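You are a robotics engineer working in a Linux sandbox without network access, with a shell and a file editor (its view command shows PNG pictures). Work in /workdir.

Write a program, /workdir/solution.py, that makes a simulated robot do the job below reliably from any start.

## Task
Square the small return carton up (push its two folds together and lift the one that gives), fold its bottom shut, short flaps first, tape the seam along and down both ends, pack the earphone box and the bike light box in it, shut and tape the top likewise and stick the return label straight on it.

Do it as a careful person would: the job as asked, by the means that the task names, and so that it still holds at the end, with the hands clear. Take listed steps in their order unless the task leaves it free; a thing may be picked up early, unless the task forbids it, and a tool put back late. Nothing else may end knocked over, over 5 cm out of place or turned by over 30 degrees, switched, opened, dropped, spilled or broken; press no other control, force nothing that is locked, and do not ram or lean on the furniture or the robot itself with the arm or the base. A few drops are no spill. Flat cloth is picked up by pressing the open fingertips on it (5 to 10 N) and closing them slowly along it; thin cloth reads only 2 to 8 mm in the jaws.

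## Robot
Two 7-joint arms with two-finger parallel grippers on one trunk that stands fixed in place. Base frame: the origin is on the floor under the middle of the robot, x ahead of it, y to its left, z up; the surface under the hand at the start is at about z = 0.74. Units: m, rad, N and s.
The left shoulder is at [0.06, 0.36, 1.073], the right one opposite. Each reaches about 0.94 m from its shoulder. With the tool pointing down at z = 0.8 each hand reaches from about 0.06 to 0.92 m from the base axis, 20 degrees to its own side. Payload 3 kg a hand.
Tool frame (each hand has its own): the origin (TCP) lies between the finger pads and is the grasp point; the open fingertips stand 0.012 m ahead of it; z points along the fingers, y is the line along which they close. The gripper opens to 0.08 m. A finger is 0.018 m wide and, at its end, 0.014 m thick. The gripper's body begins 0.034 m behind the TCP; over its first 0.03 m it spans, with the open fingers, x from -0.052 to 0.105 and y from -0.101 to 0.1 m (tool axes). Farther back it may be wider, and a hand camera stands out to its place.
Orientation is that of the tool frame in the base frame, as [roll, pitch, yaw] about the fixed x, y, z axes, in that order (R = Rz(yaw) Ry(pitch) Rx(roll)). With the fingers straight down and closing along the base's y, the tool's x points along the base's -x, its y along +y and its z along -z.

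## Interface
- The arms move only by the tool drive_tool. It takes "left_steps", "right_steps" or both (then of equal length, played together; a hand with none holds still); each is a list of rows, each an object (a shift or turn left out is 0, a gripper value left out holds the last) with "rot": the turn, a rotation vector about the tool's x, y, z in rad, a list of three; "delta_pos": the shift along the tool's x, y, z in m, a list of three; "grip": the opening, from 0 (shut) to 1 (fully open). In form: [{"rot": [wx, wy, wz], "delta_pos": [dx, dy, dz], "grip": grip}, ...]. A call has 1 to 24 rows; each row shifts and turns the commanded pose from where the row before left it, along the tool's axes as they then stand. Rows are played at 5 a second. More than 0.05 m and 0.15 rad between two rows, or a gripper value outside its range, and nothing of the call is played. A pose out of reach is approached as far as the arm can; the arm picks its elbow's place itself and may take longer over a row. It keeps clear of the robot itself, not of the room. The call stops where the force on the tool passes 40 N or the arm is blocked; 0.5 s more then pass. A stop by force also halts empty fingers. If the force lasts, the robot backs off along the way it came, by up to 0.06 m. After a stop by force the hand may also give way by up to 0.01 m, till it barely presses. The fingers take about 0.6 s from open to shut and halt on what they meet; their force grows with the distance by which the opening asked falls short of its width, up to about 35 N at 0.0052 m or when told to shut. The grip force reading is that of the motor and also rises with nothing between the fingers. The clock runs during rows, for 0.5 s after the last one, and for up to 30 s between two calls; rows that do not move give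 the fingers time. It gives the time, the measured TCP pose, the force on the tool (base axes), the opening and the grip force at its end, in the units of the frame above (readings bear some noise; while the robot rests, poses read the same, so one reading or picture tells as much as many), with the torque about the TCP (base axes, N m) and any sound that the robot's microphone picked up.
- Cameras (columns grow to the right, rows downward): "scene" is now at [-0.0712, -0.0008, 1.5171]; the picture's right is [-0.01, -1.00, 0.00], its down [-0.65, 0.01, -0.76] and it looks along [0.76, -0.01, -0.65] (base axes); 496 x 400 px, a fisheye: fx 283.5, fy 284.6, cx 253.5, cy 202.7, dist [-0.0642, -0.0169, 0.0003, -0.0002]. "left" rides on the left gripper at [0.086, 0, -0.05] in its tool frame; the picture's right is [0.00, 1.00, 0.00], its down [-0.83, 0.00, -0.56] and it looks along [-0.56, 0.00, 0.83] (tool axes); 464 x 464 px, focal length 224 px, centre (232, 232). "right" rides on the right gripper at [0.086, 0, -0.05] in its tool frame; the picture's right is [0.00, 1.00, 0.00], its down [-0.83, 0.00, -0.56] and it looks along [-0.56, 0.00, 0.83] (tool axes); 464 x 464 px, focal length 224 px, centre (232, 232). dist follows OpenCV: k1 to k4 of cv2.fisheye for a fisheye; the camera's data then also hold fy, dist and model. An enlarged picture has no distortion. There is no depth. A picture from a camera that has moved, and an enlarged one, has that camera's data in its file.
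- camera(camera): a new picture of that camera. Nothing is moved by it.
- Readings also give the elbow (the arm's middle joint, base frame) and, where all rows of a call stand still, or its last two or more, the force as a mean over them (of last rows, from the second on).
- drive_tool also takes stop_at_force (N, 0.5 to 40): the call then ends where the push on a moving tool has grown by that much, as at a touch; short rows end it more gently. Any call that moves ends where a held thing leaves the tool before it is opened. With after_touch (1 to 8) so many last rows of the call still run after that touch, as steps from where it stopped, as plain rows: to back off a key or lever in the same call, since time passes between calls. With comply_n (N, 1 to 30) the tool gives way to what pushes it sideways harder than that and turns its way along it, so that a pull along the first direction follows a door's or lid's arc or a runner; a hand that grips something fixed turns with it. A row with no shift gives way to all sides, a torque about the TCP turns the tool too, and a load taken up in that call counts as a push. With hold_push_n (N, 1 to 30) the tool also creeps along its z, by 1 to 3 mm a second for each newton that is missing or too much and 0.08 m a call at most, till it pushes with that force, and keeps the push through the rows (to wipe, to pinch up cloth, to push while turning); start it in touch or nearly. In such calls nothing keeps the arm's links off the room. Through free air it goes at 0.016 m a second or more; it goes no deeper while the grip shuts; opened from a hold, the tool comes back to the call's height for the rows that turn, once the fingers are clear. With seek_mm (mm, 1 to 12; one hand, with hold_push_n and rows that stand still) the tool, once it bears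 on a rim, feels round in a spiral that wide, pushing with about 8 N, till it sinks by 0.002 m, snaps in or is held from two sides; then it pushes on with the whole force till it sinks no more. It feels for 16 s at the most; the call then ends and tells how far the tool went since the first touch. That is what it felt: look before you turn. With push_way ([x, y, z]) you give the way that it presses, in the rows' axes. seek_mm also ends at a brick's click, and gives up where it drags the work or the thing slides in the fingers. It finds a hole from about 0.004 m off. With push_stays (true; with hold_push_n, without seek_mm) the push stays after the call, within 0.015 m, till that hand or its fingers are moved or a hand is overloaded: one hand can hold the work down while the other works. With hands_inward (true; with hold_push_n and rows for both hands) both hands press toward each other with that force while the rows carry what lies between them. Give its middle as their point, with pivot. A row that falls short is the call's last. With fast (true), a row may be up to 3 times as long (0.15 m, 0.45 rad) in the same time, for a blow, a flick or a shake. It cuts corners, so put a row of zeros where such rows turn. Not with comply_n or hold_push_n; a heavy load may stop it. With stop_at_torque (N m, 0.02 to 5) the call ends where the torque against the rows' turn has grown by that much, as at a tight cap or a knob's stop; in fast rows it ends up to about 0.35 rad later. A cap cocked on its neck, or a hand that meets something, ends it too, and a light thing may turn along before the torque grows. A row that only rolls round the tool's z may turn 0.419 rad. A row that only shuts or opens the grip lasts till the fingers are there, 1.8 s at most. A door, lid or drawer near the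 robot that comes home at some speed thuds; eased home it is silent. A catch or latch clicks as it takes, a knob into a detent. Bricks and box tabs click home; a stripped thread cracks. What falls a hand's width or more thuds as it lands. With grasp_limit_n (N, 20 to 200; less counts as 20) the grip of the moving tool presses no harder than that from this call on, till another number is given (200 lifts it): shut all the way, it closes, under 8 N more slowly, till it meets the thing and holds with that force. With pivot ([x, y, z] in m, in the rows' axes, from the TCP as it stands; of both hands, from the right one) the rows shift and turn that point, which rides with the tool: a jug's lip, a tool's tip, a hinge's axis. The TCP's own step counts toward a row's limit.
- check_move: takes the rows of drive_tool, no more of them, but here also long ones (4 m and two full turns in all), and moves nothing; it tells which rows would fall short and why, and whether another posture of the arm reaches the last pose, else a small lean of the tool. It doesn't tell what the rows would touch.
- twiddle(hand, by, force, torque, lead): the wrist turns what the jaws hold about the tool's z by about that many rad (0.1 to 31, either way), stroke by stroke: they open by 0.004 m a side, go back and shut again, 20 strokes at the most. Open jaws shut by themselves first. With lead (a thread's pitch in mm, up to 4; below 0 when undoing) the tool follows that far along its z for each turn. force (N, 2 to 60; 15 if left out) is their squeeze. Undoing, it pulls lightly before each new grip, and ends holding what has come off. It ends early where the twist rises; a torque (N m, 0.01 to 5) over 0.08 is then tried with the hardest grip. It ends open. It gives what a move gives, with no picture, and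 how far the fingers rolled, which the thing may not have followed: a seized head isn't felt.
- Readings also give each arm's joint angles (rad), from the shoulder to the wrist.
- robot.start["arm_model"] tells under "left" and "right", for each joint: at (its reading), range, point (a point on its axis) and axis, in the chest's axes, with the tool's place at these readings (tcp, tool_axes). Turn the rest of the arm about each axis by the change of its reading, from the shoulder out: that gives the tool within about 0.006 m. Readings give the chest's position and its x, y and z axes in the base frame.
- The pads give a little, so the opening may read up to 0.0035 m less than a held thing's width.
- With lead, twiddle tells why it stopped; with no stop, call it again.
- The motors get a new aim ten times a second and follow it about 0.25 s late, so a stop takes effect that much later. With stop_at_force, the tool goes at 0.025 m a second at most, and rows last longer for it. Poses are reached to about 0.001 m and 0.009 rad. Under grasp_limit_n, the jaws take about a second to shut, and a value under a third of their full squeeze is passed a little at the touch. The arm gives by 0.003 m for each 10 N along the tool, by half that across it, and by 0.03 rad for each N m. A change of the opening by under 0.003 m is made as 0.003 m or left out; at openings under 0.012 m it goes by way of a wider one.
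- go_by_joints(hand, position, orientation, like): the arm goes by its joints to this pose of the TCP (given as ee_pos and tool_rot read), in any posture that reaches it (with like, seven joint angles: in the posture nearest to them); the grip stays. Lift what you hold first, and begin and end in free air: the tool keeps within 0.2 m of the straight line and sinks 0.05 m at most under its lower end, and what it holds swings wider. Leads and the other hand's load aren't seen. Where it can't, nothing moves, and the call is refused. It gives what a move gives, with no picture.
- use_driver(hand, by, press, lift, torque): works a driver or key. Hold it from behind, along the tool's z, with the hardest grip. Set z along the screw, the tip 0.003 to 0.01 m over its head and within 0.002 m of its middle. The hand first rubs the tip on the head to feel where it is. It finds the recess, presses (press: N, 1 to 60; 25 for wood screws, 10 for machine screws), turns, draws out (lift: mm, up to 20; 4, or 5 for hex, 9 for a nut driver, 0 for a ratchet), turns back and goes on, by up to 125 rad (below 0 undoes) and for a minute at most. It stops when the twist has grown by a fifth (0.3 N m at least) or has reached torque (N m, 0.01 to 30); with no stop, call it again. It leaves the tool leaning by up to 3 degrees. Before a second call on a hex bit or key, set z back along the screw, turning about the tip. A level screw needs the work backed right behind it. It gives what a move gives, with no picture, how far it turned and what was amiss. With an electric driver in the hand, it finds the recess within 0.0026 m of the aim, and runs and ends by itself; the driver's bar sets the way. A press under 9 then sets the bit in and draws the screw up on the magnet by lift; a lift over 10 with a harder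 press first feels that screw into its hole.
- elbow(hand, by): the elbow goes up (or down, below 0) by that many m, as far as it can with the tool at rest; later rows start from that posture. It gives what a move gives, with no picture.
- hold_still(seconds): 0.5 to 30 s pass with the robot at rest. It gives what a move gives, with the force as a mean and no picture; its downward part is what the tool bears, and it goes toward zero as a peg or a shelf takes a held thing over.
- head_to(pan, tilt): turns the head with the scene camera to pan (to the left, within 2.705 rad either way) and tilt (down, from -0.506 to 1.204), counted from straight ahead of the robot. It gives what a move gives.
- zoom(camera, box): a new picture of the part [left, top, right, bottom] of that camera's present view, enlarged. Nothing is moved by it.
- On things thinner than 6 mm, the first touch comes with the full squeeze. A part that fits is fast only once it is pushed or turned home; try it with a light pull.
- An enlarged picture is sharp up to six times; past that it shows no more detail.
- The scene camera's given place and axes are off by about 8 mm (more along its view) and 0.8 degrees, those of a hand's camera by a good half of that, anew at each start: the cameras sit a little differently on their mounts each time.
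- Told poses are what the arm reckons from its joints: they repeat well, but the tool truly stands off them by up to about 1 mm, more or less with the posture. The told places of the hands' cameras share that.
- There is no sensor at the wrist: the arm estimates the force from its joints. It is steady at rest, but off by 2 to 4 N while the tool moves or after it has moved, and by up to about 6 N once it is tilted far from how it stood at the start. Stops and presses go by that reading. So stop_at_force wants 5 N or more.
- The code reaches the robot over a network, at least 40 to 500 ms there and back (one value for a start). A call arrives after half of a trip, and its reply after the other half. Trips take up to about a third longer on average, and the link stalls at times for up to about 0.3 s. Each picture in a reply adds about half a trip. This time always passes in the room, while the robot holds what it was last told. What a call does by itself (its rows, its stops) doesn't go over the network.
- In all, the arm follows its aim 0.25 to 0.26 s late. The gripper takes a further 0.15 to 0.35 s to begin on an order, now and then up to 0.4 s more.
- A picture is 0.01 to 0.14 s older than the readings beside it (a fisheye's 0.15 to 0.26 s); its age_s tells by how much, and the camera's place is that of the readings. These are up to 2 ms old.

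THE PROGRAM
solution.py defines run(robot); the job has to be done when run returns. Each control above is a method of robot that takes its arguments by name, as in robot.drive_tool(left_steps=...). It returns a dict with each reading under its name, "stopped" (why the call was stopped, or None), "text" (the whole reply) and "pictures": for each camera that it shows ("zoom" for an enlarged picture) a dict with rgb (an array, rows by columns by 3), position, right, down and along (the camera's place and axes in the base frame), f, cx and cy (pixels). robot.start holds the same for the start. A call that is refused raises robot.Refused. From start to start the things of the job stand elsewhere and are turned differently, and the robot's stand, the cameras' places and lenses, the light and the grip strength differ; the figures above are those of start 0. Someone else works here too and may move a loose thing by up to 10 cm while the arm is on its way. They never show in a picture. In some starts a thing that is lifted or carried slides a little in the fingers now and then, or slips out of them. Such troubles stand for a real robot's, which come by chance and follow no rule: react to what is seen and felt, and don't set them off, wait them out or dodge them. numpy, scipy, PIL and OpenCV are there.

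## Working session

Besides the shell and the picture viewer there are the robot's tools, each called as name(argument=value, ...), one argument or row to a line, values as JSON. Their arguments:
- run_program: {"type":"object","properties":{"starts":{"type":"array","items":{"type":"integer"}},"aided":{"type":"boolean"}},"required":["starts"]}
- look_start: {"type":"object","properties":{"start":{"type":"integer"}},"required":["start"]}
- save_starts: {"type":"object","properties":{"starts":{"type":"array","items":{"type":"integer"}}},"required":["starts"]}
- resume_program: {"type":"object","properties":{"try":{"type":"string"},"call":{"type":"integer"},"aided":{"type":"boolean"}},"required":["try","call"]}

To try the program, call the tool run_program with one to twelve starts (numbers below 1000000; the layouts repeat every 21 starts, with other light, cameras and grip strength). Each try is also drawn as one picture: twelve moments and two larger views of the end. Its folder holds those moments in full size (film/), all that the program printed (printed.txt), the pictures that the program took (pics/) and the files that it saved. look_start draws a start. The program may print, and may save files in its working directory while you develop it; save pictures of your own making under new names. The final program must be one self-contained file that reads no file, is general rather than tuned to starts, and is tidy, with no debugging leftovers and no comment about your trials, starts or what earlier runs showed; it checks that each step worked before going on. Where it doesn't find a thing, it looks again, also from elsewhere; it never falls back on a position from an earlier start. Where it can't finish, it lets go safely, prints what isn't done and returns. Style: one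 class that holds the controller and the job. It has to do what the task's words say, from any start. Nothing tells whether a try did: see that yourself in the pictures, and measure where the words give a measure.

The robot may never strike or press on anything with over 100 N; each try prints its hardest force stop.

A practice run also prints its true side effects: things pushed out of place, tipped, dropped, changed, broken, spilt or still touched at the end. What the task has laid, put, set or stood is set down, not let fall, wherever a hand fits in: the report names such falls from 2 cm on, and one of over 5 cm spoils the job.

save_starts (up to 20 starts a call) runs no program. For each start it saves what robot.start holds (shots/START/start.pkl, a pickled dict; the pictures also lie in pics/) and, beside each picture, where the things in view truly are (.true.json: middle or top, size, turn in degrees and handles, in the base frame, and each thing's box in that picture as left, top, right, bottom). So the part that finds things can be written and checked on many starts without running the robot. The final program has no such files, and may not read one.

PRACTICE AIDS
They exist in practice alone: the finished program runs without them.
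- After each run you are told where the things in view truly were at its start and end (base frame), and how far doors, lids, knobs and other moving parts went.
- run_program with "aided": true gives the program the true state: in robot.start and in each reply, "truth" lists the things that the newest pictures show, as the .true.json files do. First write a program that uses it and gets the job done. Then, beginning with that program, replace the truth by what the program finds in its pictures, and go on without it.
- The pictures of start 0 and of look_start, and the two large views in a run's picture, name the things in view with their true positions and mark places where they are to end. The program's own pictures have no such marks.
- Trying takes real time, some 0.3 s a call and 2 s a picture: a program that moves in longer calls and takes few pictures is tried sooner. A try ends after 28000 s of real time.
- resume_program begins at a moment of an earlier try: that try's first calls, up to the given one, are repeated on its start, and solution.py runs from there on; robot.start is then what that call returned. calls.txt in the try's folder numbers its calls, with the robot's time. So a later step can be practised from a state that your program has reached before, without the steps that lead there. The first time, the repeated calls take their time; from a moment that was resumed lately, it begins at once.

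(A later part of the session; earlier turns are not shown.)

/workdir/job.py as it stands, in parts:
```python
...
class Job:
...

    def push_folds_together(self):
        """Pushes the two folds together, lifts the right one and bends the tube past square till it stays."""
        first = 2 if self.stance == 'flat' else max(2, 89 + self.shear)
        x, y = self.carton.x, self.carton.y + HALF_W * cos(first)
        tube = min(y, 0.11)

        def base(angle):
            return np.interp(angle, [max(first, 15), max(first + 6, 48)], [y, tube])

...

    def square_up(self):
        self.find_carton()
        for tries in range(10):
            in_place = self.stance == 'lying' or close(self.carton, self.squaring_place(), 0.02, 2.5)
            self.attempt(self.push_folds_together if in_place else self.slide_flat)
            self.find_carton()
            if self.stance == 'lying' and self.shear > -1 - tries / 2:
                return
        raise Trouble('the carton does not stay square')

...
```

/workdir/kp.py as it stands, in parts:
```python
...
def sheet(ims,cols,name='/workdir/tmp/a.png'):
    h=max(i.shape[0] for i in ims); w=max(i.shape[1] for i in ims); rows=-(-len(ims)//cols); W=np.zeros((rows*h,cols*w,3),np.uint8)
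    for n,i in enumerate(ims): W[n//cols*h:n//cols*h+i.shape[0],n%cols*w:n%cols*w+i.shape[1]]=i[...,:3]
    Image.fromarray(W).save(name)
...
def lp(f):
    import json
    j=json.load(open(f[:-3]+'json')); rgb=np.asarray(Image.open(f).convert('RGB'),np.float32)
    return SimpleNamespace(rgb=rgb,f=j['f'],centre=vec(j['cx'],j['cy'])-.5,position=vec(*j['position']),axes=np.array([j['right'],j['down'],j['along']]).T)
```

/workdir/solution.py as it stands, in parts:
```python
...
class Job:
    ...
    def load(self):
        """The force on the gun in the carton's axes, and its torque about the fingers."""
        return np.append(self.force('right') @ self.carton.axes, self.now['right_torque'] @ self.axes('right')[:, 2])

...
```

resume_program(
  try="095_start901234",
  call=101,
  aided=true,
)

```text
start 901234: the program ran to its end; ended at 170 s after 1 calls; force stops 2, the hardest at 40 N; side effects: none; picture: runs/098_start901234/film.png
truly, at the start (base frame, m): earphone box middle [0.667, 0.403, 0.757], turned 8.0 degrees; small return carton inside top [0.653, 0.105, 0.818], turned -90.0 degrees; bike light box middle [0.888, 0.081, 0.76], turned 125.0 degrees; return label middle [0.738, -0.425, 0.815], turned -90.0 degrees; small return carton left bottom flap middle [0.613, 0.14, 0.748], turned to 0.0 degrees (shut 90.0, open 0.0); small return carton front bottom flap middle [0.609, 0.105, 0.742], turned to 0.0 degrees (shut 90.0, open 0.0); small return carton back bottom flap middle [0.609, -0.045, 0.751], turned to 0.0 degrees (shut 90.0, open 0.0); small return carton left wall middle [0.695, 0.14, 0.748], turned to 2.0 degrees (shut 90.0, open 0.0); small return carton back wall middle [0.695, -0.045, 0.751], turned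 to 178.0 degrees (shut 90.0, open 0.0); red tape gun middle [0.719, -0.262, 0.769], turned 0.0 degrees; small return carton left top flap middle [0.777, 0.14, 0.748], turned to 0.0 degrees (shut 90.0, open 0.0); small return carton front top flap middle [0.781, 0.105, 0.742], turned to 0.0 degrees (shut 90.0, open 0.0); small return carton back top flap middle [0.781, -0.045, 0.751], turned to 0.0 degrees (shut 90.0, open 0.0); label feeder middle [0.771, -0.425, 0.777], turned -90.0 degrees
truly, at the end (base frame, m): small return carton middle [0.653, 0.155, 0.742], turned -90.0 degrees; earphone box middle [0.63, 0.447, 0.757], turned 0.0 degrees; bike light box middle [0.759, 0.447, 0.76], turned 180.0 degrees; small return carton left wall middle [0.654, 0.254, 0.818], turned to 79.8 degrees (shut 90.0, open 0.0); small return carton left bottom flap middle [0.571, 0.254, 0.818], turned to 0.0 degrees (shut 90.0, open 0.0); small return carton left top flap middle [0.736, 0.254, 0.818], turned to 0.0 degrees (shut 90.0, open 0.0); small return carton right wall middle [0.653, 0.03, 0.817], turned to 79.8 degrees (shut 90.0, open 0.0); small return carton back wall middle [0.653, 0.129, 0.893], turned to 100.2 degrees (shut 90.0, open 0.0); small return carton right bottom flap middle [0.57, 0.03, 0.817], turned to 0.0 degrees (shut 90.0, open 0.0); small return carton right top flap middle [0.735, 0.03, 0.817], turned to 0.0 degrees (shut 90.0, open 0.0); small return carton back bottom flap middle [0.567, 0.129, 0.893], turned to 0.1 degrees (shut 90.0, open 0.0); small return carton back top flap middle [0.739, 0.129, 0.893], turned to 0.1 degrees (shut 90.0, open 0.0); small return carton front bottom flap middle [0.567, 0.155, 0.742], turned to 0.0 degrees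 (shut 90.0, open 0.0); red tape gun middle [0.719, -0.262, 0.769], turned 0.0 degrees; carton leaflet middle [1.099, 0.02, 0.873], turned -90.0 degrees
truly, parts that move: small return carton left bottom flap turns from 90 (shut) to 0 (open) degrees: 0 at the start, 0 to 0 on the way, 0 at the end; small return carton front bottom flap turns from 90 (shut) to 0 (open) degrees: 0 at the start, 0 to 0 on the way, 0 at the end; small return carton back bottom flap turns from 90 (shut) to 0 (open) degrees: 0 at the start, 0 to 0.1 on the way, 0.1 at the end; small return carton left wall turns from 90 (shut) to 0 (open) degrees: 2 at the start, 2 to 134.9 on the way, 79.8 at the end; small return carton back wall turns from 90 (shut) to 0 (open) degrees: 178 at the start, 45.1 to 178 on the way, 100.2 at the end; small return carton left top flap turns from 90 (shut) to 0 (open) degrees: 0 at the start, 0 to 0 on the way, 0 at the end; small return carton front top flap turns from 90 (shut) to 0 (open) degrees: 0 at the start, 0 to 0 on the way, 0 at the end; small return carton back top flap turns from 90 (shut) to 0 (open) degrees: 0 at the start, 0 to 0.1 on the way, 0.1 at the end
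{'left_ee_pos': [0.6533, 0.2936, 0.7852], 'left_tool_rot': [-3.142, 0.592, 1.571], 'left_ft_force': [-0.3, -1.4, -0.3], 'left_torque': [0.25, 0.02, -0.03], 'right_ee_pos': [0.6532, 0.0003, 0.9179], 'right_tool_rot': [-3.142, 0.089, -1.567], 'right_ft_force': [-1.1, 1.8, -0.8], 'right_torque': [-0.08, -0.14, 0.04]} None
earphone box [0.63, 0.447, 0.757] None
bike light box [0.759, 0.447, 0.76] None
small return carton left wall [0.654, 0.254, 0.818] 79.8
small return carton right wall [0.653, 0.03, 0.817] 79.8
small return carton back wall [0.653, 0.129, 0.893] 100.2
```

```bash
cd /workdir && cp tmp/final_093.py solution.py; ls runs | tail -3; python3 - <<'E'
import sys; sys.path.insert(0,'/workdir')
from kp import *
sheet([np.asarray(Image.open(f).convert('RGB')) for f in sorted(glob.glob('/workdir/runs/09[78]*/z.png'))],2)
E
grep -n "hold_still {'seconds': 20" -B12 runs/096_start901234/text.txt | grep -i "right\|###" | cut -c1-260
```

```text
096_start901234
097_start901234
098_start901234
1563-right_tool_rot: [-3.14, 0.005, -1.571]
1564-right_ft_force: [-0.2, -1.5, 6.0]
1565-right_mean force: [-0.36, -1.6, 6.16]
1566-right_torque: [-0.12, -0.09, -0.03]
1567-right_grip_width: 0.0547
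1568-right_finger_force: 0.1
1569-right_joint angles: [0.632, 0.873, 0.028, 1.283, -0.021, 0.983, -0.909]
1570-right_elbow: [0.2968, -0.184, 1.213]
1571-right joints allow a turn about the tool's z of: [3.316, -2.967]
1575:### 91 hold_still {'seconds': 20} 
```

View /workdir/tmp/a.png

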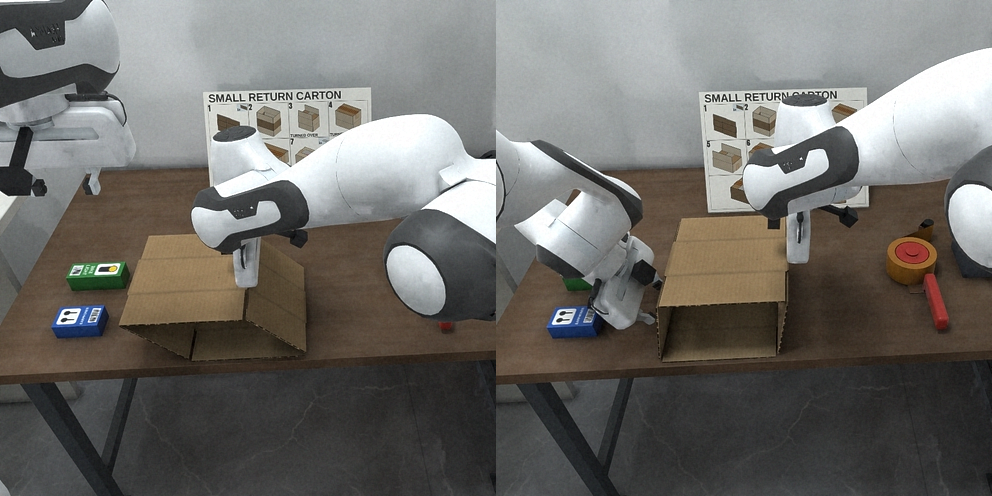

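```bash
cd /workdir && python3 - <<'E'
import sys; sys.path.insert(0,'/workdir')
from kp import *
ims=[]
for d,cam in (('/workdir/runs/094_start73','left'),('/workdir/runs/095_start4020','right')):
    fs=sorted(glob.glob(d+f'/pics/*{cam}*.png'),key=lambda f:int(os.path.basename(f).split('_')[0]))
    fs=[f for f in fs if int(os.path.basename(f).split('_')[0])>125]
    for f in fs:
        im=np.asarray(Image.open(f).convert('RGB'))[30:370,62:402]
        im=(255*(im/max(np.percentile(im,99),1)).clip(0,1)**.7).astype(np.uint8)
        im=cv2.resize(im,(120,120),interpolation=cv2.INTER_AREA).copy(); cv2.putText(im,os.path.basename(f)[:3],(3,13),0,.45,(255,255,0),1); ims.append(im)
    while len(ims)%11: ims.append(np.zeros((120,120,3),np.uint8))
sheet(ims,11)
E
sed -n 1098,1204p solution.py
```

```text
    def gun_crowding(self, gun):
        """How far the gun's handle has to come to the left for the palm to clear the label feeder."""
        feeder = gun.local(self.things['label'].point(block(np.linspace(-0.05, 0.093, 15), span(0.059), (0,))))
        beside = feeder[abs(feeder[:, 0] - GUN_GRIP[0]) < 0.04, 1]
        return max(0.0, beside.max(initial=-1.0) - GUN_GRIP[1] + 0.114)

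    @staticmethod
    def on_handle(gun, height=0.0, opening=None):
        """The right hand's pose on the handle of a lying gun, or above it."""
        return gun.pose(GUN_GRIP + up(height), down(180), opening)

    def find_gun(self):
        """Hovers over the gun and gives its place."""
        def hover(gun):
            if self.rests['tape gun'] != 'flat' or not close(gun, self.gun_home, 0.06, 25):
                raise Trouble('the tape gun does not lie in its place')
            self.go('right', self.on_handle(gun, 0.09, 0.08), rest=2)

        self.park('right')
        return self.approach('tape gun', hover)

    def grip_gun(self):
        """Grips the gun's handle; where the feeder leaves the palm no room, the fingers first draw it aside."""
        gun = self.find_gun()
        for _ in range(3):
            shift = min(self.gun_crowding(gun), 0.025)
            if shift < 0.007:
                break
            self.things['tape gun'] = frame(*gun.point(vec(0, shift, 0))[:2], gun.yaw)
            self.go('right', *[self.on_handle(self.things['tape gun'], height) for height in (0.04, 0)], step=0.015, rest=1)
            self.go('right', *[(*self.aim['right'], width) for width in np.linspace(0.08, 0.02, 13)], rest=3, grasp_limit_n=200)
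            self.let_gun_go()
            gun = self.find_gun()
        self.go('right', self.on_handle(gun, 0.04, 0.05), self.on_handle(gun), step=0.015, rest=1)
        self.grip('right', 0.0, limit=200)
        self.gun_slide = np.zeros(2)
        if abs(self.opening('right') - HANDLE_WIDTH) > 0.004:
            raise Trouble('the tape gun is not in the hand')

    def let_gun_go(self):
        self.carried = None
        self.grip('right', 0.05)
        self.shift('right', up(0.09), step=0.03)

    def straighten_gun(self):
        self.grip_gun()
        self.go('right', self.on_handle(self.gun_home, 0.002), step=0.008, turn=0.06, rest=1)
        self.let_gun_go()

    def measure_gun_slide(self):
        """Sees how far the handle has slid toward the fingertips and pivoted between the pads."""
        picture = self.picture('right')

        def shape(slide, pivot, along):
            return [picture.tcp + (handle_solid() @ down(180) @ ry(pivot).T + vec(along, 0, slide)) @ picture.tool.T]

        values, quality = fit([(picture, lambda rgb: np.clip(2.4 * tint(rgb, 'tape gun'), -0.3, 1.3), shape)],
                              (*self.gun_slide, -0.008), (0.005, 15, 0.01), (0.012, 0.008, 0.005, 0.003, 0.002), 0.004)
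        if quality > 0.4:
            self.gun_slide = values[:2]

    def with_gun(self, p, axes, opening=None):
        """The hand's pose that puts the gun where a hand at the given pose would have it if it had not slid."""
        slide, pivot = self.gun_slide
        axes = axes @ ry(-pivot)
        return p - slide * axes[:, 2], axes, opening

    @staticmethod
    def gun_axes(turn):
        """The hand's axes some way through the turn of 120 degrees that takes the gun from lying to upright. The gun's
        weight stays behind its roller and toward its side plate, so that it would fall flat."""
        spin, late = Rotation.from_matrix(GUN_UPRIGHT @ down(180).T).as_rotvec(degrees=True), max(0, turn - 50)
        return rz(-0.45 * late) @ turning(spin * turn / 120) @ down(180) @ rz(-0.42 * late)

    def gun_raising(self, gun):
        """Poses that turn a lying gun nearly upright while its head, too heavy for the grip, slides on the table."""
        head = gun.point(GUN_GRIP + down(180) @ ROLLER) * vec(1, 1, 0)
        poses = [self.on_handle(gun)[:2]]
        for turn, share in zip((2, 6, 12, 20, 30, 40, 50, 60, 70, 80, GUN_LEAN), (0, 0, 0.03, 0.15, 0.35, 0.55, 0.75, 0.9, 1, 1, 1)):
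            axes = rz(gun.yaw * (1 - share)) @ self.gun_axes(turn)
            lean = np.hypot(*axes[:2, 2])
            height = max(-0.029 * axes[2, 2] + 0.006 * lean, -0.025 * axes[2, 2] + ROLLER_R * lean)
            poses.append((head + vec((0.78 - head[0]) * share, 0, TABLE + height + 0.001) - axes @ ROLLER, axes))
        return poses

    def take_gun(self):
        self.grip_gun()
        self.carried = SimpleNamespace(hand='right', set_down=self.lay_gun_down)
        self.go('right', *self.gun_raising(self.things['tape gun'])[1:], step=0.02, turn=0.1)
        self.shift('right', up(0.03), step=0.015, rest=2)
        self.measure_gun_slide()
        if np.any(abs(self.gun_slide) > (0.009, 4.5)):
            raise Trouble('the tape gun has slid in the fingers')

    def lay_gun_down(self):
        """Lays the gun in its place, from the air or from wherever the hand is in raising it."""
        p, axes = self.gun_raising(self.gun_home)[-1]
        if self.aim['right'][0][2] > p[2] + 0.01:
            self.go('right', (p + up(0.03), axes), step=0.03, turn=0.12, rest=2)
            self.measure_gun_slide()
        self.carried = SimpleNamespace(hand='right', set_down=self.lay_gun_down)
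        poses = [self.with_gun(*pose) for pose in self.gun_raising(self.gun_home)]
        self.go('right', *[pose for pose in poses[:0:-1] if pose[0][2] < self.aim['right'][0][2] + 0.005], poses[0],
                step=0.02, turn=0.1, rest=1)
        self.let_gun_go()
        self.things['tape gun'] = self.gun_home
```

View /workdir/tmp/a.png

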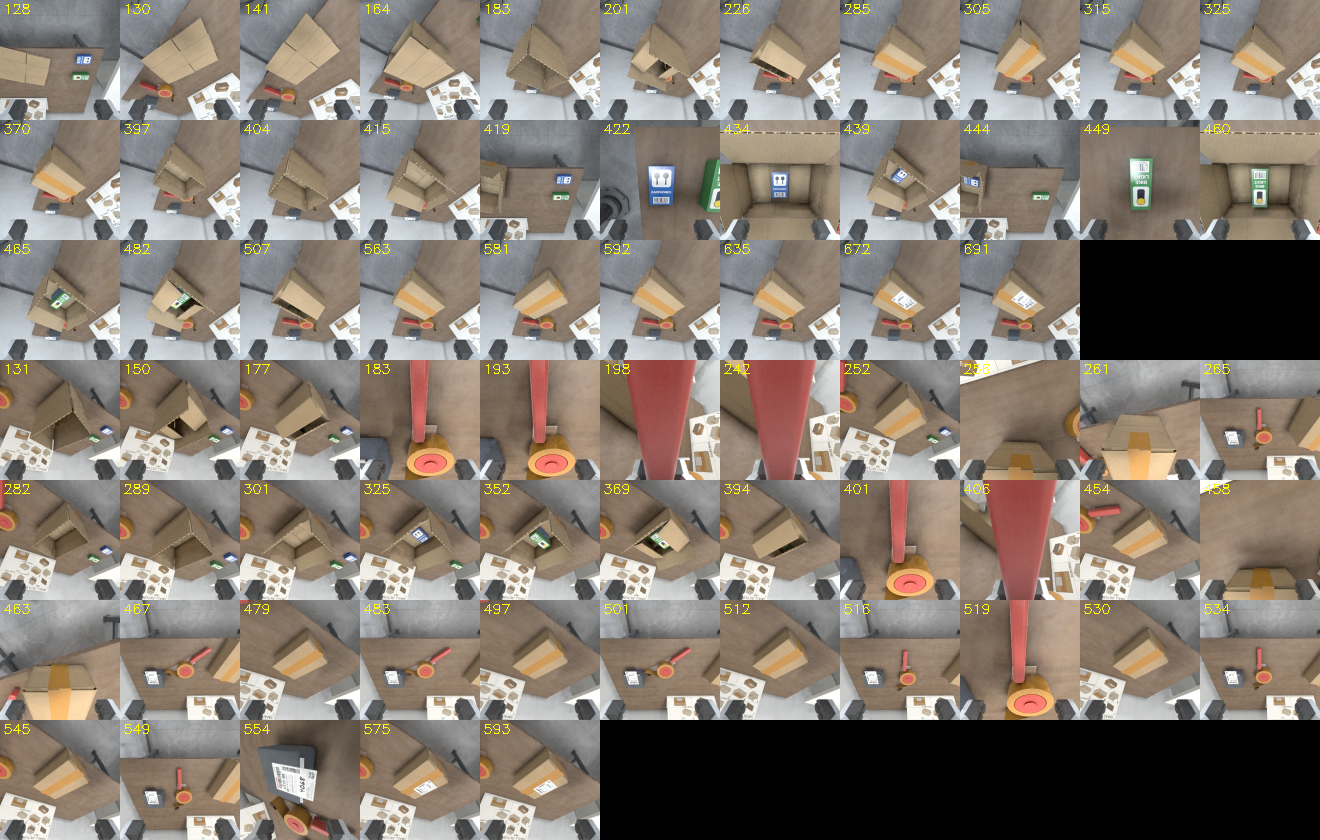

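```bash
cd /workdir && sed -n 937,1016p solution.py && sed -n 1205,1257p solution.py && sed -n 1416,1485p solution.py; python3 - <<'E'
import re
for d in ('094_start73','095_start4020'):
    L=[l.split() for l in open(f'/workdir/runs/{d}/calls.txt')]
    s=''.join({'drive_tool':'d','go_by_joints':'J','camera':'c','hold_still':'h','elbow':'e'}.get(l[3],'?') for l in L)
    print(d)
    for k in range(0,len(s),100): print(k+1,' '.join(s[j:j+10] for j in range(k,k+100,10)))
E
```

```text
        self.go('right', on_flap(goal, 0.06), step=0.02)

    def push_round(self, angle):
        """Pushes the carton at opposite corners, so that it turns clockwise on the spot."""
        start = self.carton
        faces = [(side * spot, side * outward) for side in (1, -1)
                 for spot, outward in ((vec(-HALF_L - CARD, 0.05, 0), vec(-1, 0, 0)), (vec(-0.05, -HALF_W - CARD, 0), vec(0, -1, 0)))]
        spot, outward = max(faces, key=lambda face: (rz(start.yaw - angle / 2) @ face[0])[1] / np.linalg.norm(face[0]))

        def hands(turn, gap, lift=0.0):
            place = frame(start.x, start.y, start.yaw - turn, self.rim - 0.012 + lift)
            finger = abs(place.axes @ outward) @ vec(0.013, 0.009, 0)
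            return {hand: (place.point(side * (spot + outward * (finger + gap))), down(90 * side, -10), 0.0)
                    for hand, side in SIDE.items()}

        self.both(hands(0, 0.012, 0.07))
        self.both(hands(0, 0.012), step=0.02)
        self.carton = frame(start.x, start.y, start.yaw - angle / 2)
        self.both(*[hands(turn, 0) for turn in np.linspace(0, angle, 19)], step=0.008, rest=1)
        self.both(hands(angle, 0.012), hands(angle, 0.012, 0.07), step=0.015)
        self.carton = frame(start.x, start.y, start.yaw - angle)

    def slide_carton(self, goal):
        """Takes the standing carton between the open fingers of both hands and slides it sideways, in line with a place."""
        start = self.carton
        goal = frame(*goal.point(goal.local(start.origin) * vec(1, 0, 0))[:2], goal.yaw)

        def hands(place, gap, lift=0.0):
            return {hand: place.pose(vec(0, SIDE[hand] * (HALF_W + CARD + 0.011 + gap), self.rim - 0.012 + lift),
                                     down(90 * SIDE[hand], -10), 0.08) for hand in HANDS}

        self.both(hands(start, 0.015, 0.1))
        self.both(hands(start, 0.015), step=0.02)
        self.both(hands(start, -0.003), step=0.004, rest=1)
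        self.both(*[hands(between(start, goal, share), -0.003) for share in np.linspace(0.2, 1, 5)], step=0.008, turn=0.05, rest=1)
        self.both(hands(goal, 0.015), step=0.005)
        self.both(hands(goal, 0.015, 0.1), step=0.025)
        self.carton = goal

    def hold_flaps_down(self, x):
        """The open left hand presses both long flaps shut at a point along the seam."""
        self.go('left', self.at(x, 0, 0.08, down(180), 0.08))
        self.go('left', self.at(x, 0, 0.05, down(180)), self.at(x, 0, TIP - 0.005, down(180)), step=0.008)

    def drag_carton(self, distance):
        """Presses on the standing carton and slides it along its seam."""
        self.hold_flaps_down(0)
        way = self.carton.axes[:, 0] * distance
        self.shift('left', way, step=0.006, rest=2)
        self.shift('left', up(0.07), step=0.015)
        self.carton = frame(*(self.carton.origin + way)[:2], self.carton.yaw)

    def bring_to_work_place(self, distance=0.02, angle=4):
        """Turns and slides the standing carton till it is at the work place; a small rest is put up with."""
        goal = self.work_place()
        for tries in range(8):
            if close(self.carton, goal, distance + 0.002 * tries, angle + 0.5 * tries):
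                return
            along, across, _ = -goal.local(self.carton.origin)
            turn = self.carton.yaw - goal.yaw
            if self.flaps in (OPEN, SPREAD):
                self.attempt(self.tow)
            elif turn > 25:
                self.attempt(self.push_round, min(turn, 92))
            elif along > 0.03 or abs(along) > abs(across) and abs(turn) < angle:
                self.attempt(self.drag_carton, along)
            else:
                self.attempt(self.slide_carton, goal)
            self.find_carton()
        raise Trouble('the carton cannot be brought to its place')

    def turn_round(self):
        """Makes the carton's ends change places."""
        self.bring_to_work_place(0.03, 10)
        self.carton = frame(self.carton.x, self.carton.y, self.carton.yaw + 180)
        self.front_is_left = not self.front_is_left
        self.taped = {{'near end': 'far end', 'far end': 'near end'}.get(part, part) for part in self.taped}
        self.taped_spots = [spot * vec(-1, 1) for spot in self.taped_spots]
        self.bring_to_work_place()

    def reach_over(self, pose, side):
        """Takes the right hand from its parking pose to where it stands off a pose along its fingers."""
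        p, axes, opening = pose
        self.go('right', (vec(0.6, p[1], 1.08), down(90 + side / 2), opening), (p - 0.1 * axes[:, 2] + up(0.03), axes), slack=0.04)

    def draw_gun_by_head(self):
        """Takes a gun that stands on its roll by its raised head and draws it nearer."""
        gun = self.things['tape gun']
        p, axes, _ = grip = gun.pose(RAISED_HEAD, down(0), 0.08)
        self.reach_over(grip, gun.yaw % 360)
        self.go('right', grip, step=0.01, rest=1, slack=0.02)
        self.grip('right', 0.0, limit=30)
        self.go('right', (vec(0.69, max(p[1] - 0.1, self.gun_home.y), p[2]), axes), step=0.012, rest=1)
        self.grip('right', 0.08)
        self.shift('right', up(0.08))

    def topple_gun(self):
        """Tips a standing gun onto its side plate: off its rim with a rising push, off its edge by bearing on its top."""
        gun, rest = self.things['tape gun'], self.rests['tape gun']
        roll, side = gun_parts(rest)[1], wrap(gun.yaw + 90, 180, 250)
        if rest == 'on its rim':
            way = roll.mean(0) + np.array([(0, 0.058, 0.008), (0, 0.042, 0.008), (0, 0.002, 0.054), (0, -0.035, 0.054)])
        else:
            foot, top = vec(roll[:, 0].mean(), -0.007, TABLE - 0.005), up(roll[:, 2].max() - TABLE)
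            way = [foot + top + up(0.02)] + [foot + rx(-angle) @ top for angle in range(0, 49, 4)]
        poses = [pressing('right', gun.point(point), side) for point in way]
        self.reach_over(poses[0], side)
        self.go('right', *poses, step=0.008, slack=0.04)
        self.shift('right', -0.08 * poses[-1][1][:, 2], slack=0.04)

    def drag_gun(self, goal):
        """Presses on the roll of the lying gun and slides it to a place; its handle swings round away from the feeder."""
        gun, rest = self.things['tape gun'], self.rests['tape gun']
        roll, turn = gun_parts(rest)[1], wrap(goal.yaw - gun.yaw, 360, 130 if rest == 'flat' else -60)
        (x, y, _), (goal_x, goal_y, _) = gun.point(roll.mean(0)), goal.point(roll.mean(0))
        side = bearing('right', x, y) + (360 if turn < 25 or stretch('right', x, y) > 0.85 else 180)
        off_middle = np.interp(stretch('right', x, y), [0.89, 0.918, 0.938, 1.0], [0, 0.028, 0.028, 0.09])
        if off_middle > 0.055:
            raise Trouble('the tape gun lies out of reach')
        start, end = frame(x - off_middle, y, side), frame(goal_x, goal_y, min(side + turn, 392))

        def on_roll(place, height):
            lean = np.clip((stretch('right', place.x, place.y) - 0.76) / 0.0026, 0, 68)
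            axes = down(place.yaw, lean * cos(place.yaw - bearing('right', place.x, place.y)))
            tip = place.point(up(roll[:, 2].max() + height + np.interp(lean, [0, 35, 68], [0, 0.004, -0.005])))
            return tip - TIP * axes[:, 2], axes, np.interp(off_middle, [0.028, 0.04], [0.055, 0.012])

        self.reach_over(on_roll(start, 0.025), side)
        self.go('right', on_roll(start, 0.025), step=0.02, slack=0.04)
        self.go('right', on_roll(start, -0.006), step=0.005, rest=2, slack=0.04)
        self.go('right', *[on_roll(between(start, end, share), -0.006) for share in np.linspace(0.1, 1, 10)], step=0.012, turn=0.08)
        self.shift('right', up(0.04) - 0.06 * self.aim['right'][1][:, 2], step=0.02, slack=0.04)

    def lay_strip(self):
        """Lays one strip: up the far end if the grip is strong enough to press there, along the seam and down the
        near end. A seam that is taped already only gets the last part."""
        whole = 'seam' not in self.taped
        if whole:
            self.hold_flaps_down(-0.04)
        else:
            self.go('left', self.at(-0.02, 0.19, 0.14, down(180), 0.08))
            self.steady_carton()
        self.take_gun()
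        first = HALF_L - 0.007 if whole else -0.02
        far_end = whole and 'far end' not in self.taped and self.now['right_finger_force'] > 28
        start = (HALF_L + 0.04, -TAIL, 6) if far_end else (first, 0.03, -8)
        self.carried.set_down = self.break_off
        self.go('right', self.carrying(HALF_L + 0.06, -0.17, start[1]), self.roller(*start), step=0.03, turn=0.12, rest=3)
        self.idle_load = self.load()
        depth = 0.001
        if whole:
            far_end = far_end and self.tape_far_end(first)
            depth = self.tape_along([(first, 0), (0.08, -4), (0.055, -8)], depth)
            if far_end:
                self.taped.add('far end')
            self.shift('left', up(0.03), step=0.01)
            self.go('left', self.at(-0.04, 0.17, 0.06, down(180)), step=0.03)
            self.steady_carton()
        stops = np.linspace(min(first, 0.055), -HALF_L + 0.004, 6 if whole else 3)
        depth = self.tape_along([(x, np.interp(x, [-0.05, 0.055], [6, -8])) for x in stops], depth)
        self.taped.add('seam')
        self.tape_near_end(depth)
        self.leave_carton()

    def seam_shows_tape(self):
        """Whether the latest pictures show tape along the seam, at the height that it has in the present stance."""
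        seam = self.carton.point(block(np.linspace(-0.1, 0.1, 11), span(0.012), (self.rim + CARD,)))
        return max(share_like(picture, 'tape', seam) for picture in self.pictures) > 0.7

    def view_end(self, way):
        self.park('left')
        self.go('right', self.at(0, 0, 0.16, down(270), 0.08),
                self.at(way * (HALF_L + 0.045), 0, 0.07, down(270 + 90 * way, 25 * (way > 0))), rest=2, slack=1.0)

    def end_shows_tape(self, end):
        """Looks at one end of the carton and tells whether tape runs down its middle."""
        def wall(y):
            points = block((ENDS[end] * (HALF_L + CARD),), span(y), self.rim - np.linspace(0.01, 0.04, 6))
            return tint(colours(picture, self.carton.point(points)[None]), 'tape')

        self.attempt(self.view_end, ENDS[end])
        picture = self.picture('right')
        return np.mean(wall(0.008) - np.median(wall(0.052)) > 0.5) > 0.7

    def tape_seam(self):
        self.taped, self.taped_spots = set(), []
        for _ in range(8):
            if {'seam', 'near end'} <= self.taped:
                self.turn_round()
            self.bring_to_work_place()
            self.attempt(self.lay_strip)
            self.find_carton((self.stance, SHUT), (self.stance, FOLDED))
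            if not self.seam_shows_tape():
                self.taped.discard('seam')
            if 'seam' in self.taped:
                self.flaps = SHUT
                self.taped -= {end for end in ENDS if end in self.taped and not self.end_shows_tape(end)}
            gun_in_place = self.tidy_gun()
            if len(self.taped) == 3:
                return
            if not gun_in_place:
                raise Trouble('the tape gun cannot be brought back to its place')
        raise Trouble('the tape does not hold')
094_start73
1 dccccdccdc cdJdcdcddc dcdcddcddd dddddddcdc ddcdddddJd cJddcddddd JdcJddcddd ddJJdcJddc dddddJdcJd dcdddddddd
101 ddcdccdddd dJdccddddd dddddhdddd JJdccdJddd ddddddJJdc cddddddddh dddJdccdJd dddddddddd ddJhddJdcc dddJdcdddd
201 cddddddddd dddddddddd ddddddeded ededcddddJ JdccdJdcdJ dcddddddJd ccddddddJd ccdddddJdc cddddJdcdd ddcddddddd
301 ddddddeded ededcddddJ dccddcddcd Jdcddddddd dddJJJdccd JJdccdddhd ddJdccddcd dcdddddddd ddcdJJdccd JdcJddcddd
401 dddddddcdJ Jdccdddddd ddhdddJdcc dJdddddddd dddddJhddJ JdccdddJdc ddddcddddd dddddddddd ddddddddde dedededcdd
501 ddJJdccdJd cdJdcddddd dJdccddddd dJdccddddJ dcddddcddd dddddddddd ededededcd dddJdccddc ddcdJdcdcd JhcdddddJd
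601 dddddddJdd dccddddddd ddddddJJdc cdJJ      
095_start4020
1 dccccdccdc cdJdcdcddc dcdcddcddd dddddddcdc ddcddddddd ddJdcJJdcc dddddJJdcc dddddddddd hddddJJdcc dJdddddddd
101 dJJdccdddd ddddhdddJd ccdJdddddd dddddddJhd dJdccdddJd cdddddJdcd dddcdddddd dddddddddd dddddddddd dddddedede
201 dedcddddJJ dccdJdcJdd cdJdcddddd dddddJJJdc cdJJdccddd hdddJdccdd cddcdddddd ddddcdJJdc cdJdcJddcd dddddddddc
301 dJJdccdddd ddddhdddJd ccdJdddddd dddddddJhd dJJdccdddJ dcddddcddd dddddddddd dddddddddd dddddedede dedddJddJJ
401 dccdJdcJdd cdJdcddddd ddJJdccdJd cdddddJddJ JdccdJdcdd ddddJJdccd Jdcdcddddd dJJdccdJdc dddddddJdc cdJdcdJhcd
501 ddddJddddd dddJdddccd dddddddddd ddJJdccdJJ      
```

```bash
cd /workdir && sed -n 83,103p solution.py && sed -n 638,652p solution.py && sed -n 733,815p solution.py; python3 - <<'E'
import sys; sys.path.insert(0,'/workdir')
from kp import *
import json
ims=[]
d='/workdir/runs/094_start73'
fs=sorted(glob.glob(d+'/pics/*left*.png'),key=lambda f:int(os.path.basename(f).split('_')[0]))
for f in fs:
    if 44<int(os.path.basename(f).split('_')[0])<130:
        j=json.load(open(f[:-3]+'json')); print(os.path.basename(f),[round(v,3) for v in j['position']])
        im=np.asarray(Image.open(f).convert('RGB'))
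        im=cv2.resize(im,(232,232),interpolation=cv2.INTER_AREA).copy(); cv2.putText(im,os.path.basename(f)[:3],(3,13),0,.45,(255,255,0),1); ims.append(im)
sheet(ims,5)
E
grep -v "^\[" runs/096_start73/log.txt | head -20
```

```text
def down(camera_side, tilt=0.0):
    """Fingers down, the hand camera toward an azimuth and raised by a tilt."""
    return rz(camera_side) @ np.diag([1.0, -1.0, -1.0]) @ ry(tilt)


def bearing(hand, x, y):
    """The direction from a hand's shoulder to a spot."""
    return np.degrees(np.arctan2(y - SHOULDER[1] * SIDE[hand], x - SHOULDER[0]))


def stretch(hand, x, y):
    """The distance from a hand's shoulder to a spot, seen from above."""
    return np.hypot(y - SHOULDER[1] * SIDE[hand], x - SHOULDER[0])


def pressing(hand, point, camera_side, upright_reach=0.76):
    """The pose of a shut hand whose fingertips bear on a point; it leans as far as the reach needs."""
    lean = np.clip((stretch(hand, *point[:2]) - upright_reach) / 0.003, 0, 40)
    axes = turning(rz(bearing(hand, *point[:2])) @ vec(0, -lean, 0)) @ down(camera_side)
    return point - TIP * axes[:, 2] + up(abs(axes[2, :2]) @ vec(0.009, 0.011)), axes, 0.0

    def approach(self, kind, hover):
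        """Hovers over a loose thing until a close picture shows it where the hand expects it, and gives its place."""
        _, _, period, hand = model(kind)
        for _ in range(4):
            expected = self.things[kind]
            hover(expected)
            if not self.see(kind, hand):
                self.withdraw(hand)
                self.search(kind)
                continue
            found = self.things[kind]
            if close(frame(found.x, found.y, wrap(found.yaw, period, expected.yaw)), expected, 0.02, 15):
                return found
        raise Trouble('the %s does not stay in its place' % kind)

    # ---------------------------------------------------------------- boxes

    @staticmethod
    def box_grip(name, box, tilt):
        """The grip on a box from above and its lean along the box; with no tilt given it leans as the reach needs."""
        outward = bearing('left', box.x, box.y)
        side, across, depth = wrap(box.yaw, 180, outward + 72), 0.0, -0.001
        if tilt is None:
            lean = np.clip((stretch('left', box.x, box.y) - 0.765) / 0.0042, 0, 15)
            tilt, across, depth = lean * cos(side - outward), lean * sin(side - outward), 0.008
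        return box.point(up(TABLE + BOXES[name][2] - depth)), down(side, tilt) @ rx(-across), tilt

    def draw_box_nearer(self, name):
        """Slides a box that lies too far off within reach, pressing beyond its middle so that it does not tip."""
        def on_top(box, height):
            x = box.x + min(0.02, 0.905 - stretch('left', box.x, box.y))
            return pressing('left', vec(x, box.y, TABLE + BOXES[name][2] + height), bearing('left', x, box.y) + 10, 0.787)

        def hover(box):
            p, axes, _ = on_top(box, 0.06)
            self.go('left', (p - 0.06 * axes[:, 2], axes), rest=2, slack=0.05)

        self.go('left', (vec(0.6, 0.36, 1.02), down(100), 0.08))
        start = self.approach(name, hover)
        path = [frame(start.x + (0.82 - start.x) * share ** 3, start.y + max(0.0, 0.3 - start.y) * share, 0)
                for share in np.linspace(0.1, 1, 10)]
        self.go('left', on_top(start, 0.012), step=0.015, rest=2)
        self.go('left', on_top(start, -0.004), step=0.004, rest=2)
        self.go('left', *[on_top(place, -0.004) for place in path], step=0.012, rest=1)
        self.go('left', on_top(path[-1], 0.08), step=0.02)

    def take_box(self, name, tilt=None):
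        """Grips a box gently and lifts it. Gives how far the hand is above the box's foot, and the box's height."""
        def hover(box):
            p, axes, _ = self.box_grip(name, box, tilt)
            self.go('left', (p - 0.1 * axes[:, 2] * vec(1, 1, 0) + up(0.1), axes), rest=2)

        self.go('left', (vec(0.6, 0.36, 1.02), down(100), 0.08))
        p, axes, tilt = self.box_grip(name, self.approach(name, hover), tilt)
        self.go('left', (p - 0.045 * axes[:, 2], axes), (p, axes), step=0.02, rest=1, stop_at_force=15)
        self.grip('left', 0.0, limit=20)
        width, _, height = BOXES[name]
        if not height - 0.005 < self.opening('left') < width + 0.006:
            raise Trouble('the %s is not in the hand' % name)
        on_its_side = self.opening('left') < (width + height) / 2 - 0.002
        self.carried = SimpleNamespace(hand='left', set_down=lambda: self.put_box_aside(name, p[2], tilt))
        self.shift('left', up(0.02), step=0.01)
        self.shift('left', up(0.03) - 0.04 * axes[:, 2] * vec(1, 1, 0), step=0.02)
        return p[2] - TABLE, width if on_its_side else height

    def put_box_aside(self, name, height, tilt):
        """Sets the carried box down in the row to the left of the carton, away from the other box."""
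        others = [self.things[other].origin for other in BOXES if other != name and other not in self.packed]
        places = [vec(x, self.box_row(), 0) for x in (0.63, 0.76, 0.695, 0.80)]
        place = max(places, key=lambda p: min([np.linalg.norm(p - other) for other in others] + [0.125]))
        x, y, z = self.aim['left'][0]
        if y < 0.3 and self.stance == 'upright':
            self.shift('left', up(max(0.0, 0.98 - z)), step=0.02)
        self.go('left', (place + up(self.aim['left'][0][2]), down(90, tilt)), (place + up(height + 0.03),))
        self.go('left', (place + up(height + 0.003),), step=0.015, rest=1)
        self.carried = None
        self.grip('left', 0.08)
        self.shift('left', up(0.1))

    def move_box(self, name):
        self.take_box(name)
        self.carried.set_down()

    def set_aside(self, name, nearest):
        """Sees to it that a box lies within easy reach and no farther right than a line."""
        for tries_left in range(12, -1, -1):
            self.search(name)
            box = self.things[name]
            if box.y > nearest and box.x < 0.81:
                return
            if tries_left:
                self.attempt(self.draw_box_nearer if stretch('left', box.x, box.y) > 0.803 else self.move_box, name)
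        raise Trouble('the %s cannot be set aside' % name)

    def clear_work_area(self):
        for name in sorted(BOXES, key=lambda name: self.things[name].x):
            self.set_aside(name, self.box_row() - 0.03)

046_left.png [0.412, 0.299, 1.209]
048_left.png [0.412, 0.299, 1.209]
052_left.png [0.952, 0.321, 0.995]
063_left.png [0.412, 0.299, 1.209]
068_left.png [0.955, 0.338, 0.996]
079_left.png [0.412, 0.299, 1.21]
084_left.png [0.954, 0.332, 0.996]
096_left.png [0.412, 0.299, 1.21]
101_left.png [0.953, 0.326, 0.996]
111_left.png [0.412, 0.299, 1.21]
115_left.png [0.846, 0.395, 0.921]
128_left.png [0.412, 0.299, 1.209]
===== survey call 0 clock 0.0
  > park ('left', 'right') #5
  > view_carton (130,) #5
elbow (-0.3841, 13)
===== clear call 23 clock 28.7
  > move_box ('earphone box',) #25
  > draw_box_nearer ('bike light box',) #41
  > move_box ('bike light box',) #53
elbow (-0.3839, 24)
===== square call 68 clock 118.8
  > park ('left', 'right') #68
  > view_carton (130,) #68
  > slide_flat  #71
  > park ('left', 'right') #75
  > view_carton (130,) #78
  > push_folds_together  #81
  > park ('left', 'right') #95
  > view_carton (130,) #98
elbow (-0.3849, 98)
===== stand call 102 clock 216.6
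```

View /workdir/tmp/a.png

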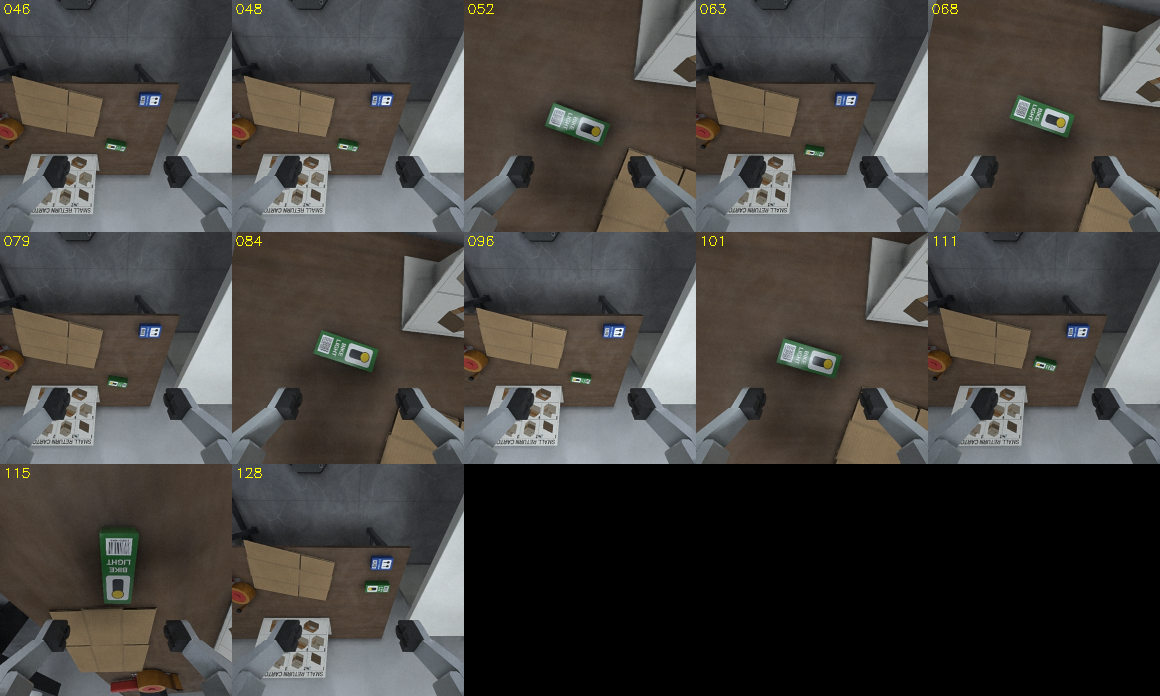

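```bash
cd /workdir && python3 - <<'E'
import sys; sys.path.insert(0,'/workdir')
s=open('job.py').read()
i=s.index('    def push_folds_together'); print(s[i:s.index('    def square_up')])
E
cat ed.py
```

```text
    def push_folds_together(self):
        """Pushes the two folds together, lifts the right one and bends the tube past square till it stays."""
        first = 2 if self.stance == 'flat' else max(2, 89 + self.shear)
        x, y = self.carton.x, self.carton.y + HALF_W * cos(first)
        tube = min(y, 0.11)

        def base(angle):
            return np.interp(angle, [max(first, 15), max(first + 6, 48)], [y, tube])

        def right(angle, gap=0.0, height=0.0):
            hinge = vec(x, base(angle) - HALF_L - 2 * HALF_W * cos(angle), TABLE + CARD + 2 * HALF_W * sin(angle))
            return hinge + vec(0, -0.007 - gap, 0.0115 + height), down(-90, np.interp(angle, [84, 88], [-5, 0])), 0.055

        def left(angle, gap=0.0, height=0.0):
            edge = vec(x, base(angle) + HALF_L + 0.0025 + gap, TABLE + height + np.interp(angle, [0, 40, 85], [0.0035, 0.006, 0.028]))
            axes = down(90, -np.interp(angle, [0, 45, 85], [8, 10, 38]))
            return edge - axes @ vec(-0.009, 0, TIP), axes, 0.055

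        def hands(angle, gap=None, height=0.0):
            gap = -np.interp(angle, [8, 30, 50], [0.009, 0.002, 0.0]) if gap is None else gap
            return {'left': left(angle, gap, height), 'right': right(angle, gap, height)}

        self.both(hands(first, 0.012, 0.06))
        self.both(hands(first, 0.012, 0.007), step=0.02, rest=1)
        self.both(hands(first, 0.012), hands(first, 0.0), hands(first), step=0.002, rest=1)
        self.report('squeezed')
        self.stance = 'lying'
        for angles in ([3, 4, 5, 6, 8, 10, 12, 15, 18], range(21, 52, 3), range(54, 85, 3)):
            self.both(*[hands(max(angle, first)) for angle in angles], rest=2)
        self.go('right', right(88, 0.001, -0.0065), step=0.002, rest=2)
        self.report('pinned')
        if self.lag('right')[2] < 0.003:
            raise Trouble('the fold has slipped from the fingers')
        self.go('left', left(85, 0.02, 0.002), step=0.003)
        self.go('left', left(85, 0.05, 0.03), left(85, 0.12, 0.2), self.parked('left'))
        self.go('right', *[right(angle, 0.002, np.interp(angle, [106, 126], [-0.0065, -0.003]))
                           for angle in range(90, 135, 4)], rest=2)
        self.report('overbent')
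        self.wait(20)
        self.go('right', *[right(angle, 0.002, -0.002) for angle in range(128, 91, -4)])
        self.go('right', right(92, 0.002, 0.01), step=0.003)
        self.shift('right', vec(-0.02, -0.03, 0.1))
        self.carton = frame(x, tube, 0)


class Ed:
    def __init__(s, f='/workdir/job.py'): s.f = f; s.s = open(f).read()
    def rep(s, a, b, n=1):
        assert s.s.count(a) == n, (a, s.s.count(a)); s.s = s.s.replace(a, b)
    def cut(s, a, b, new):
        assert s.s.count(a) == 1, (a, s.s.count(a)); i = s.s.index(a); j = s.s.index(b, i); s.s = s.s[:i] + new + s.s[j:]
    def save(s): compile(s.s, s.f, 'exec'); open(s.f, 'w').write(s.s)
```

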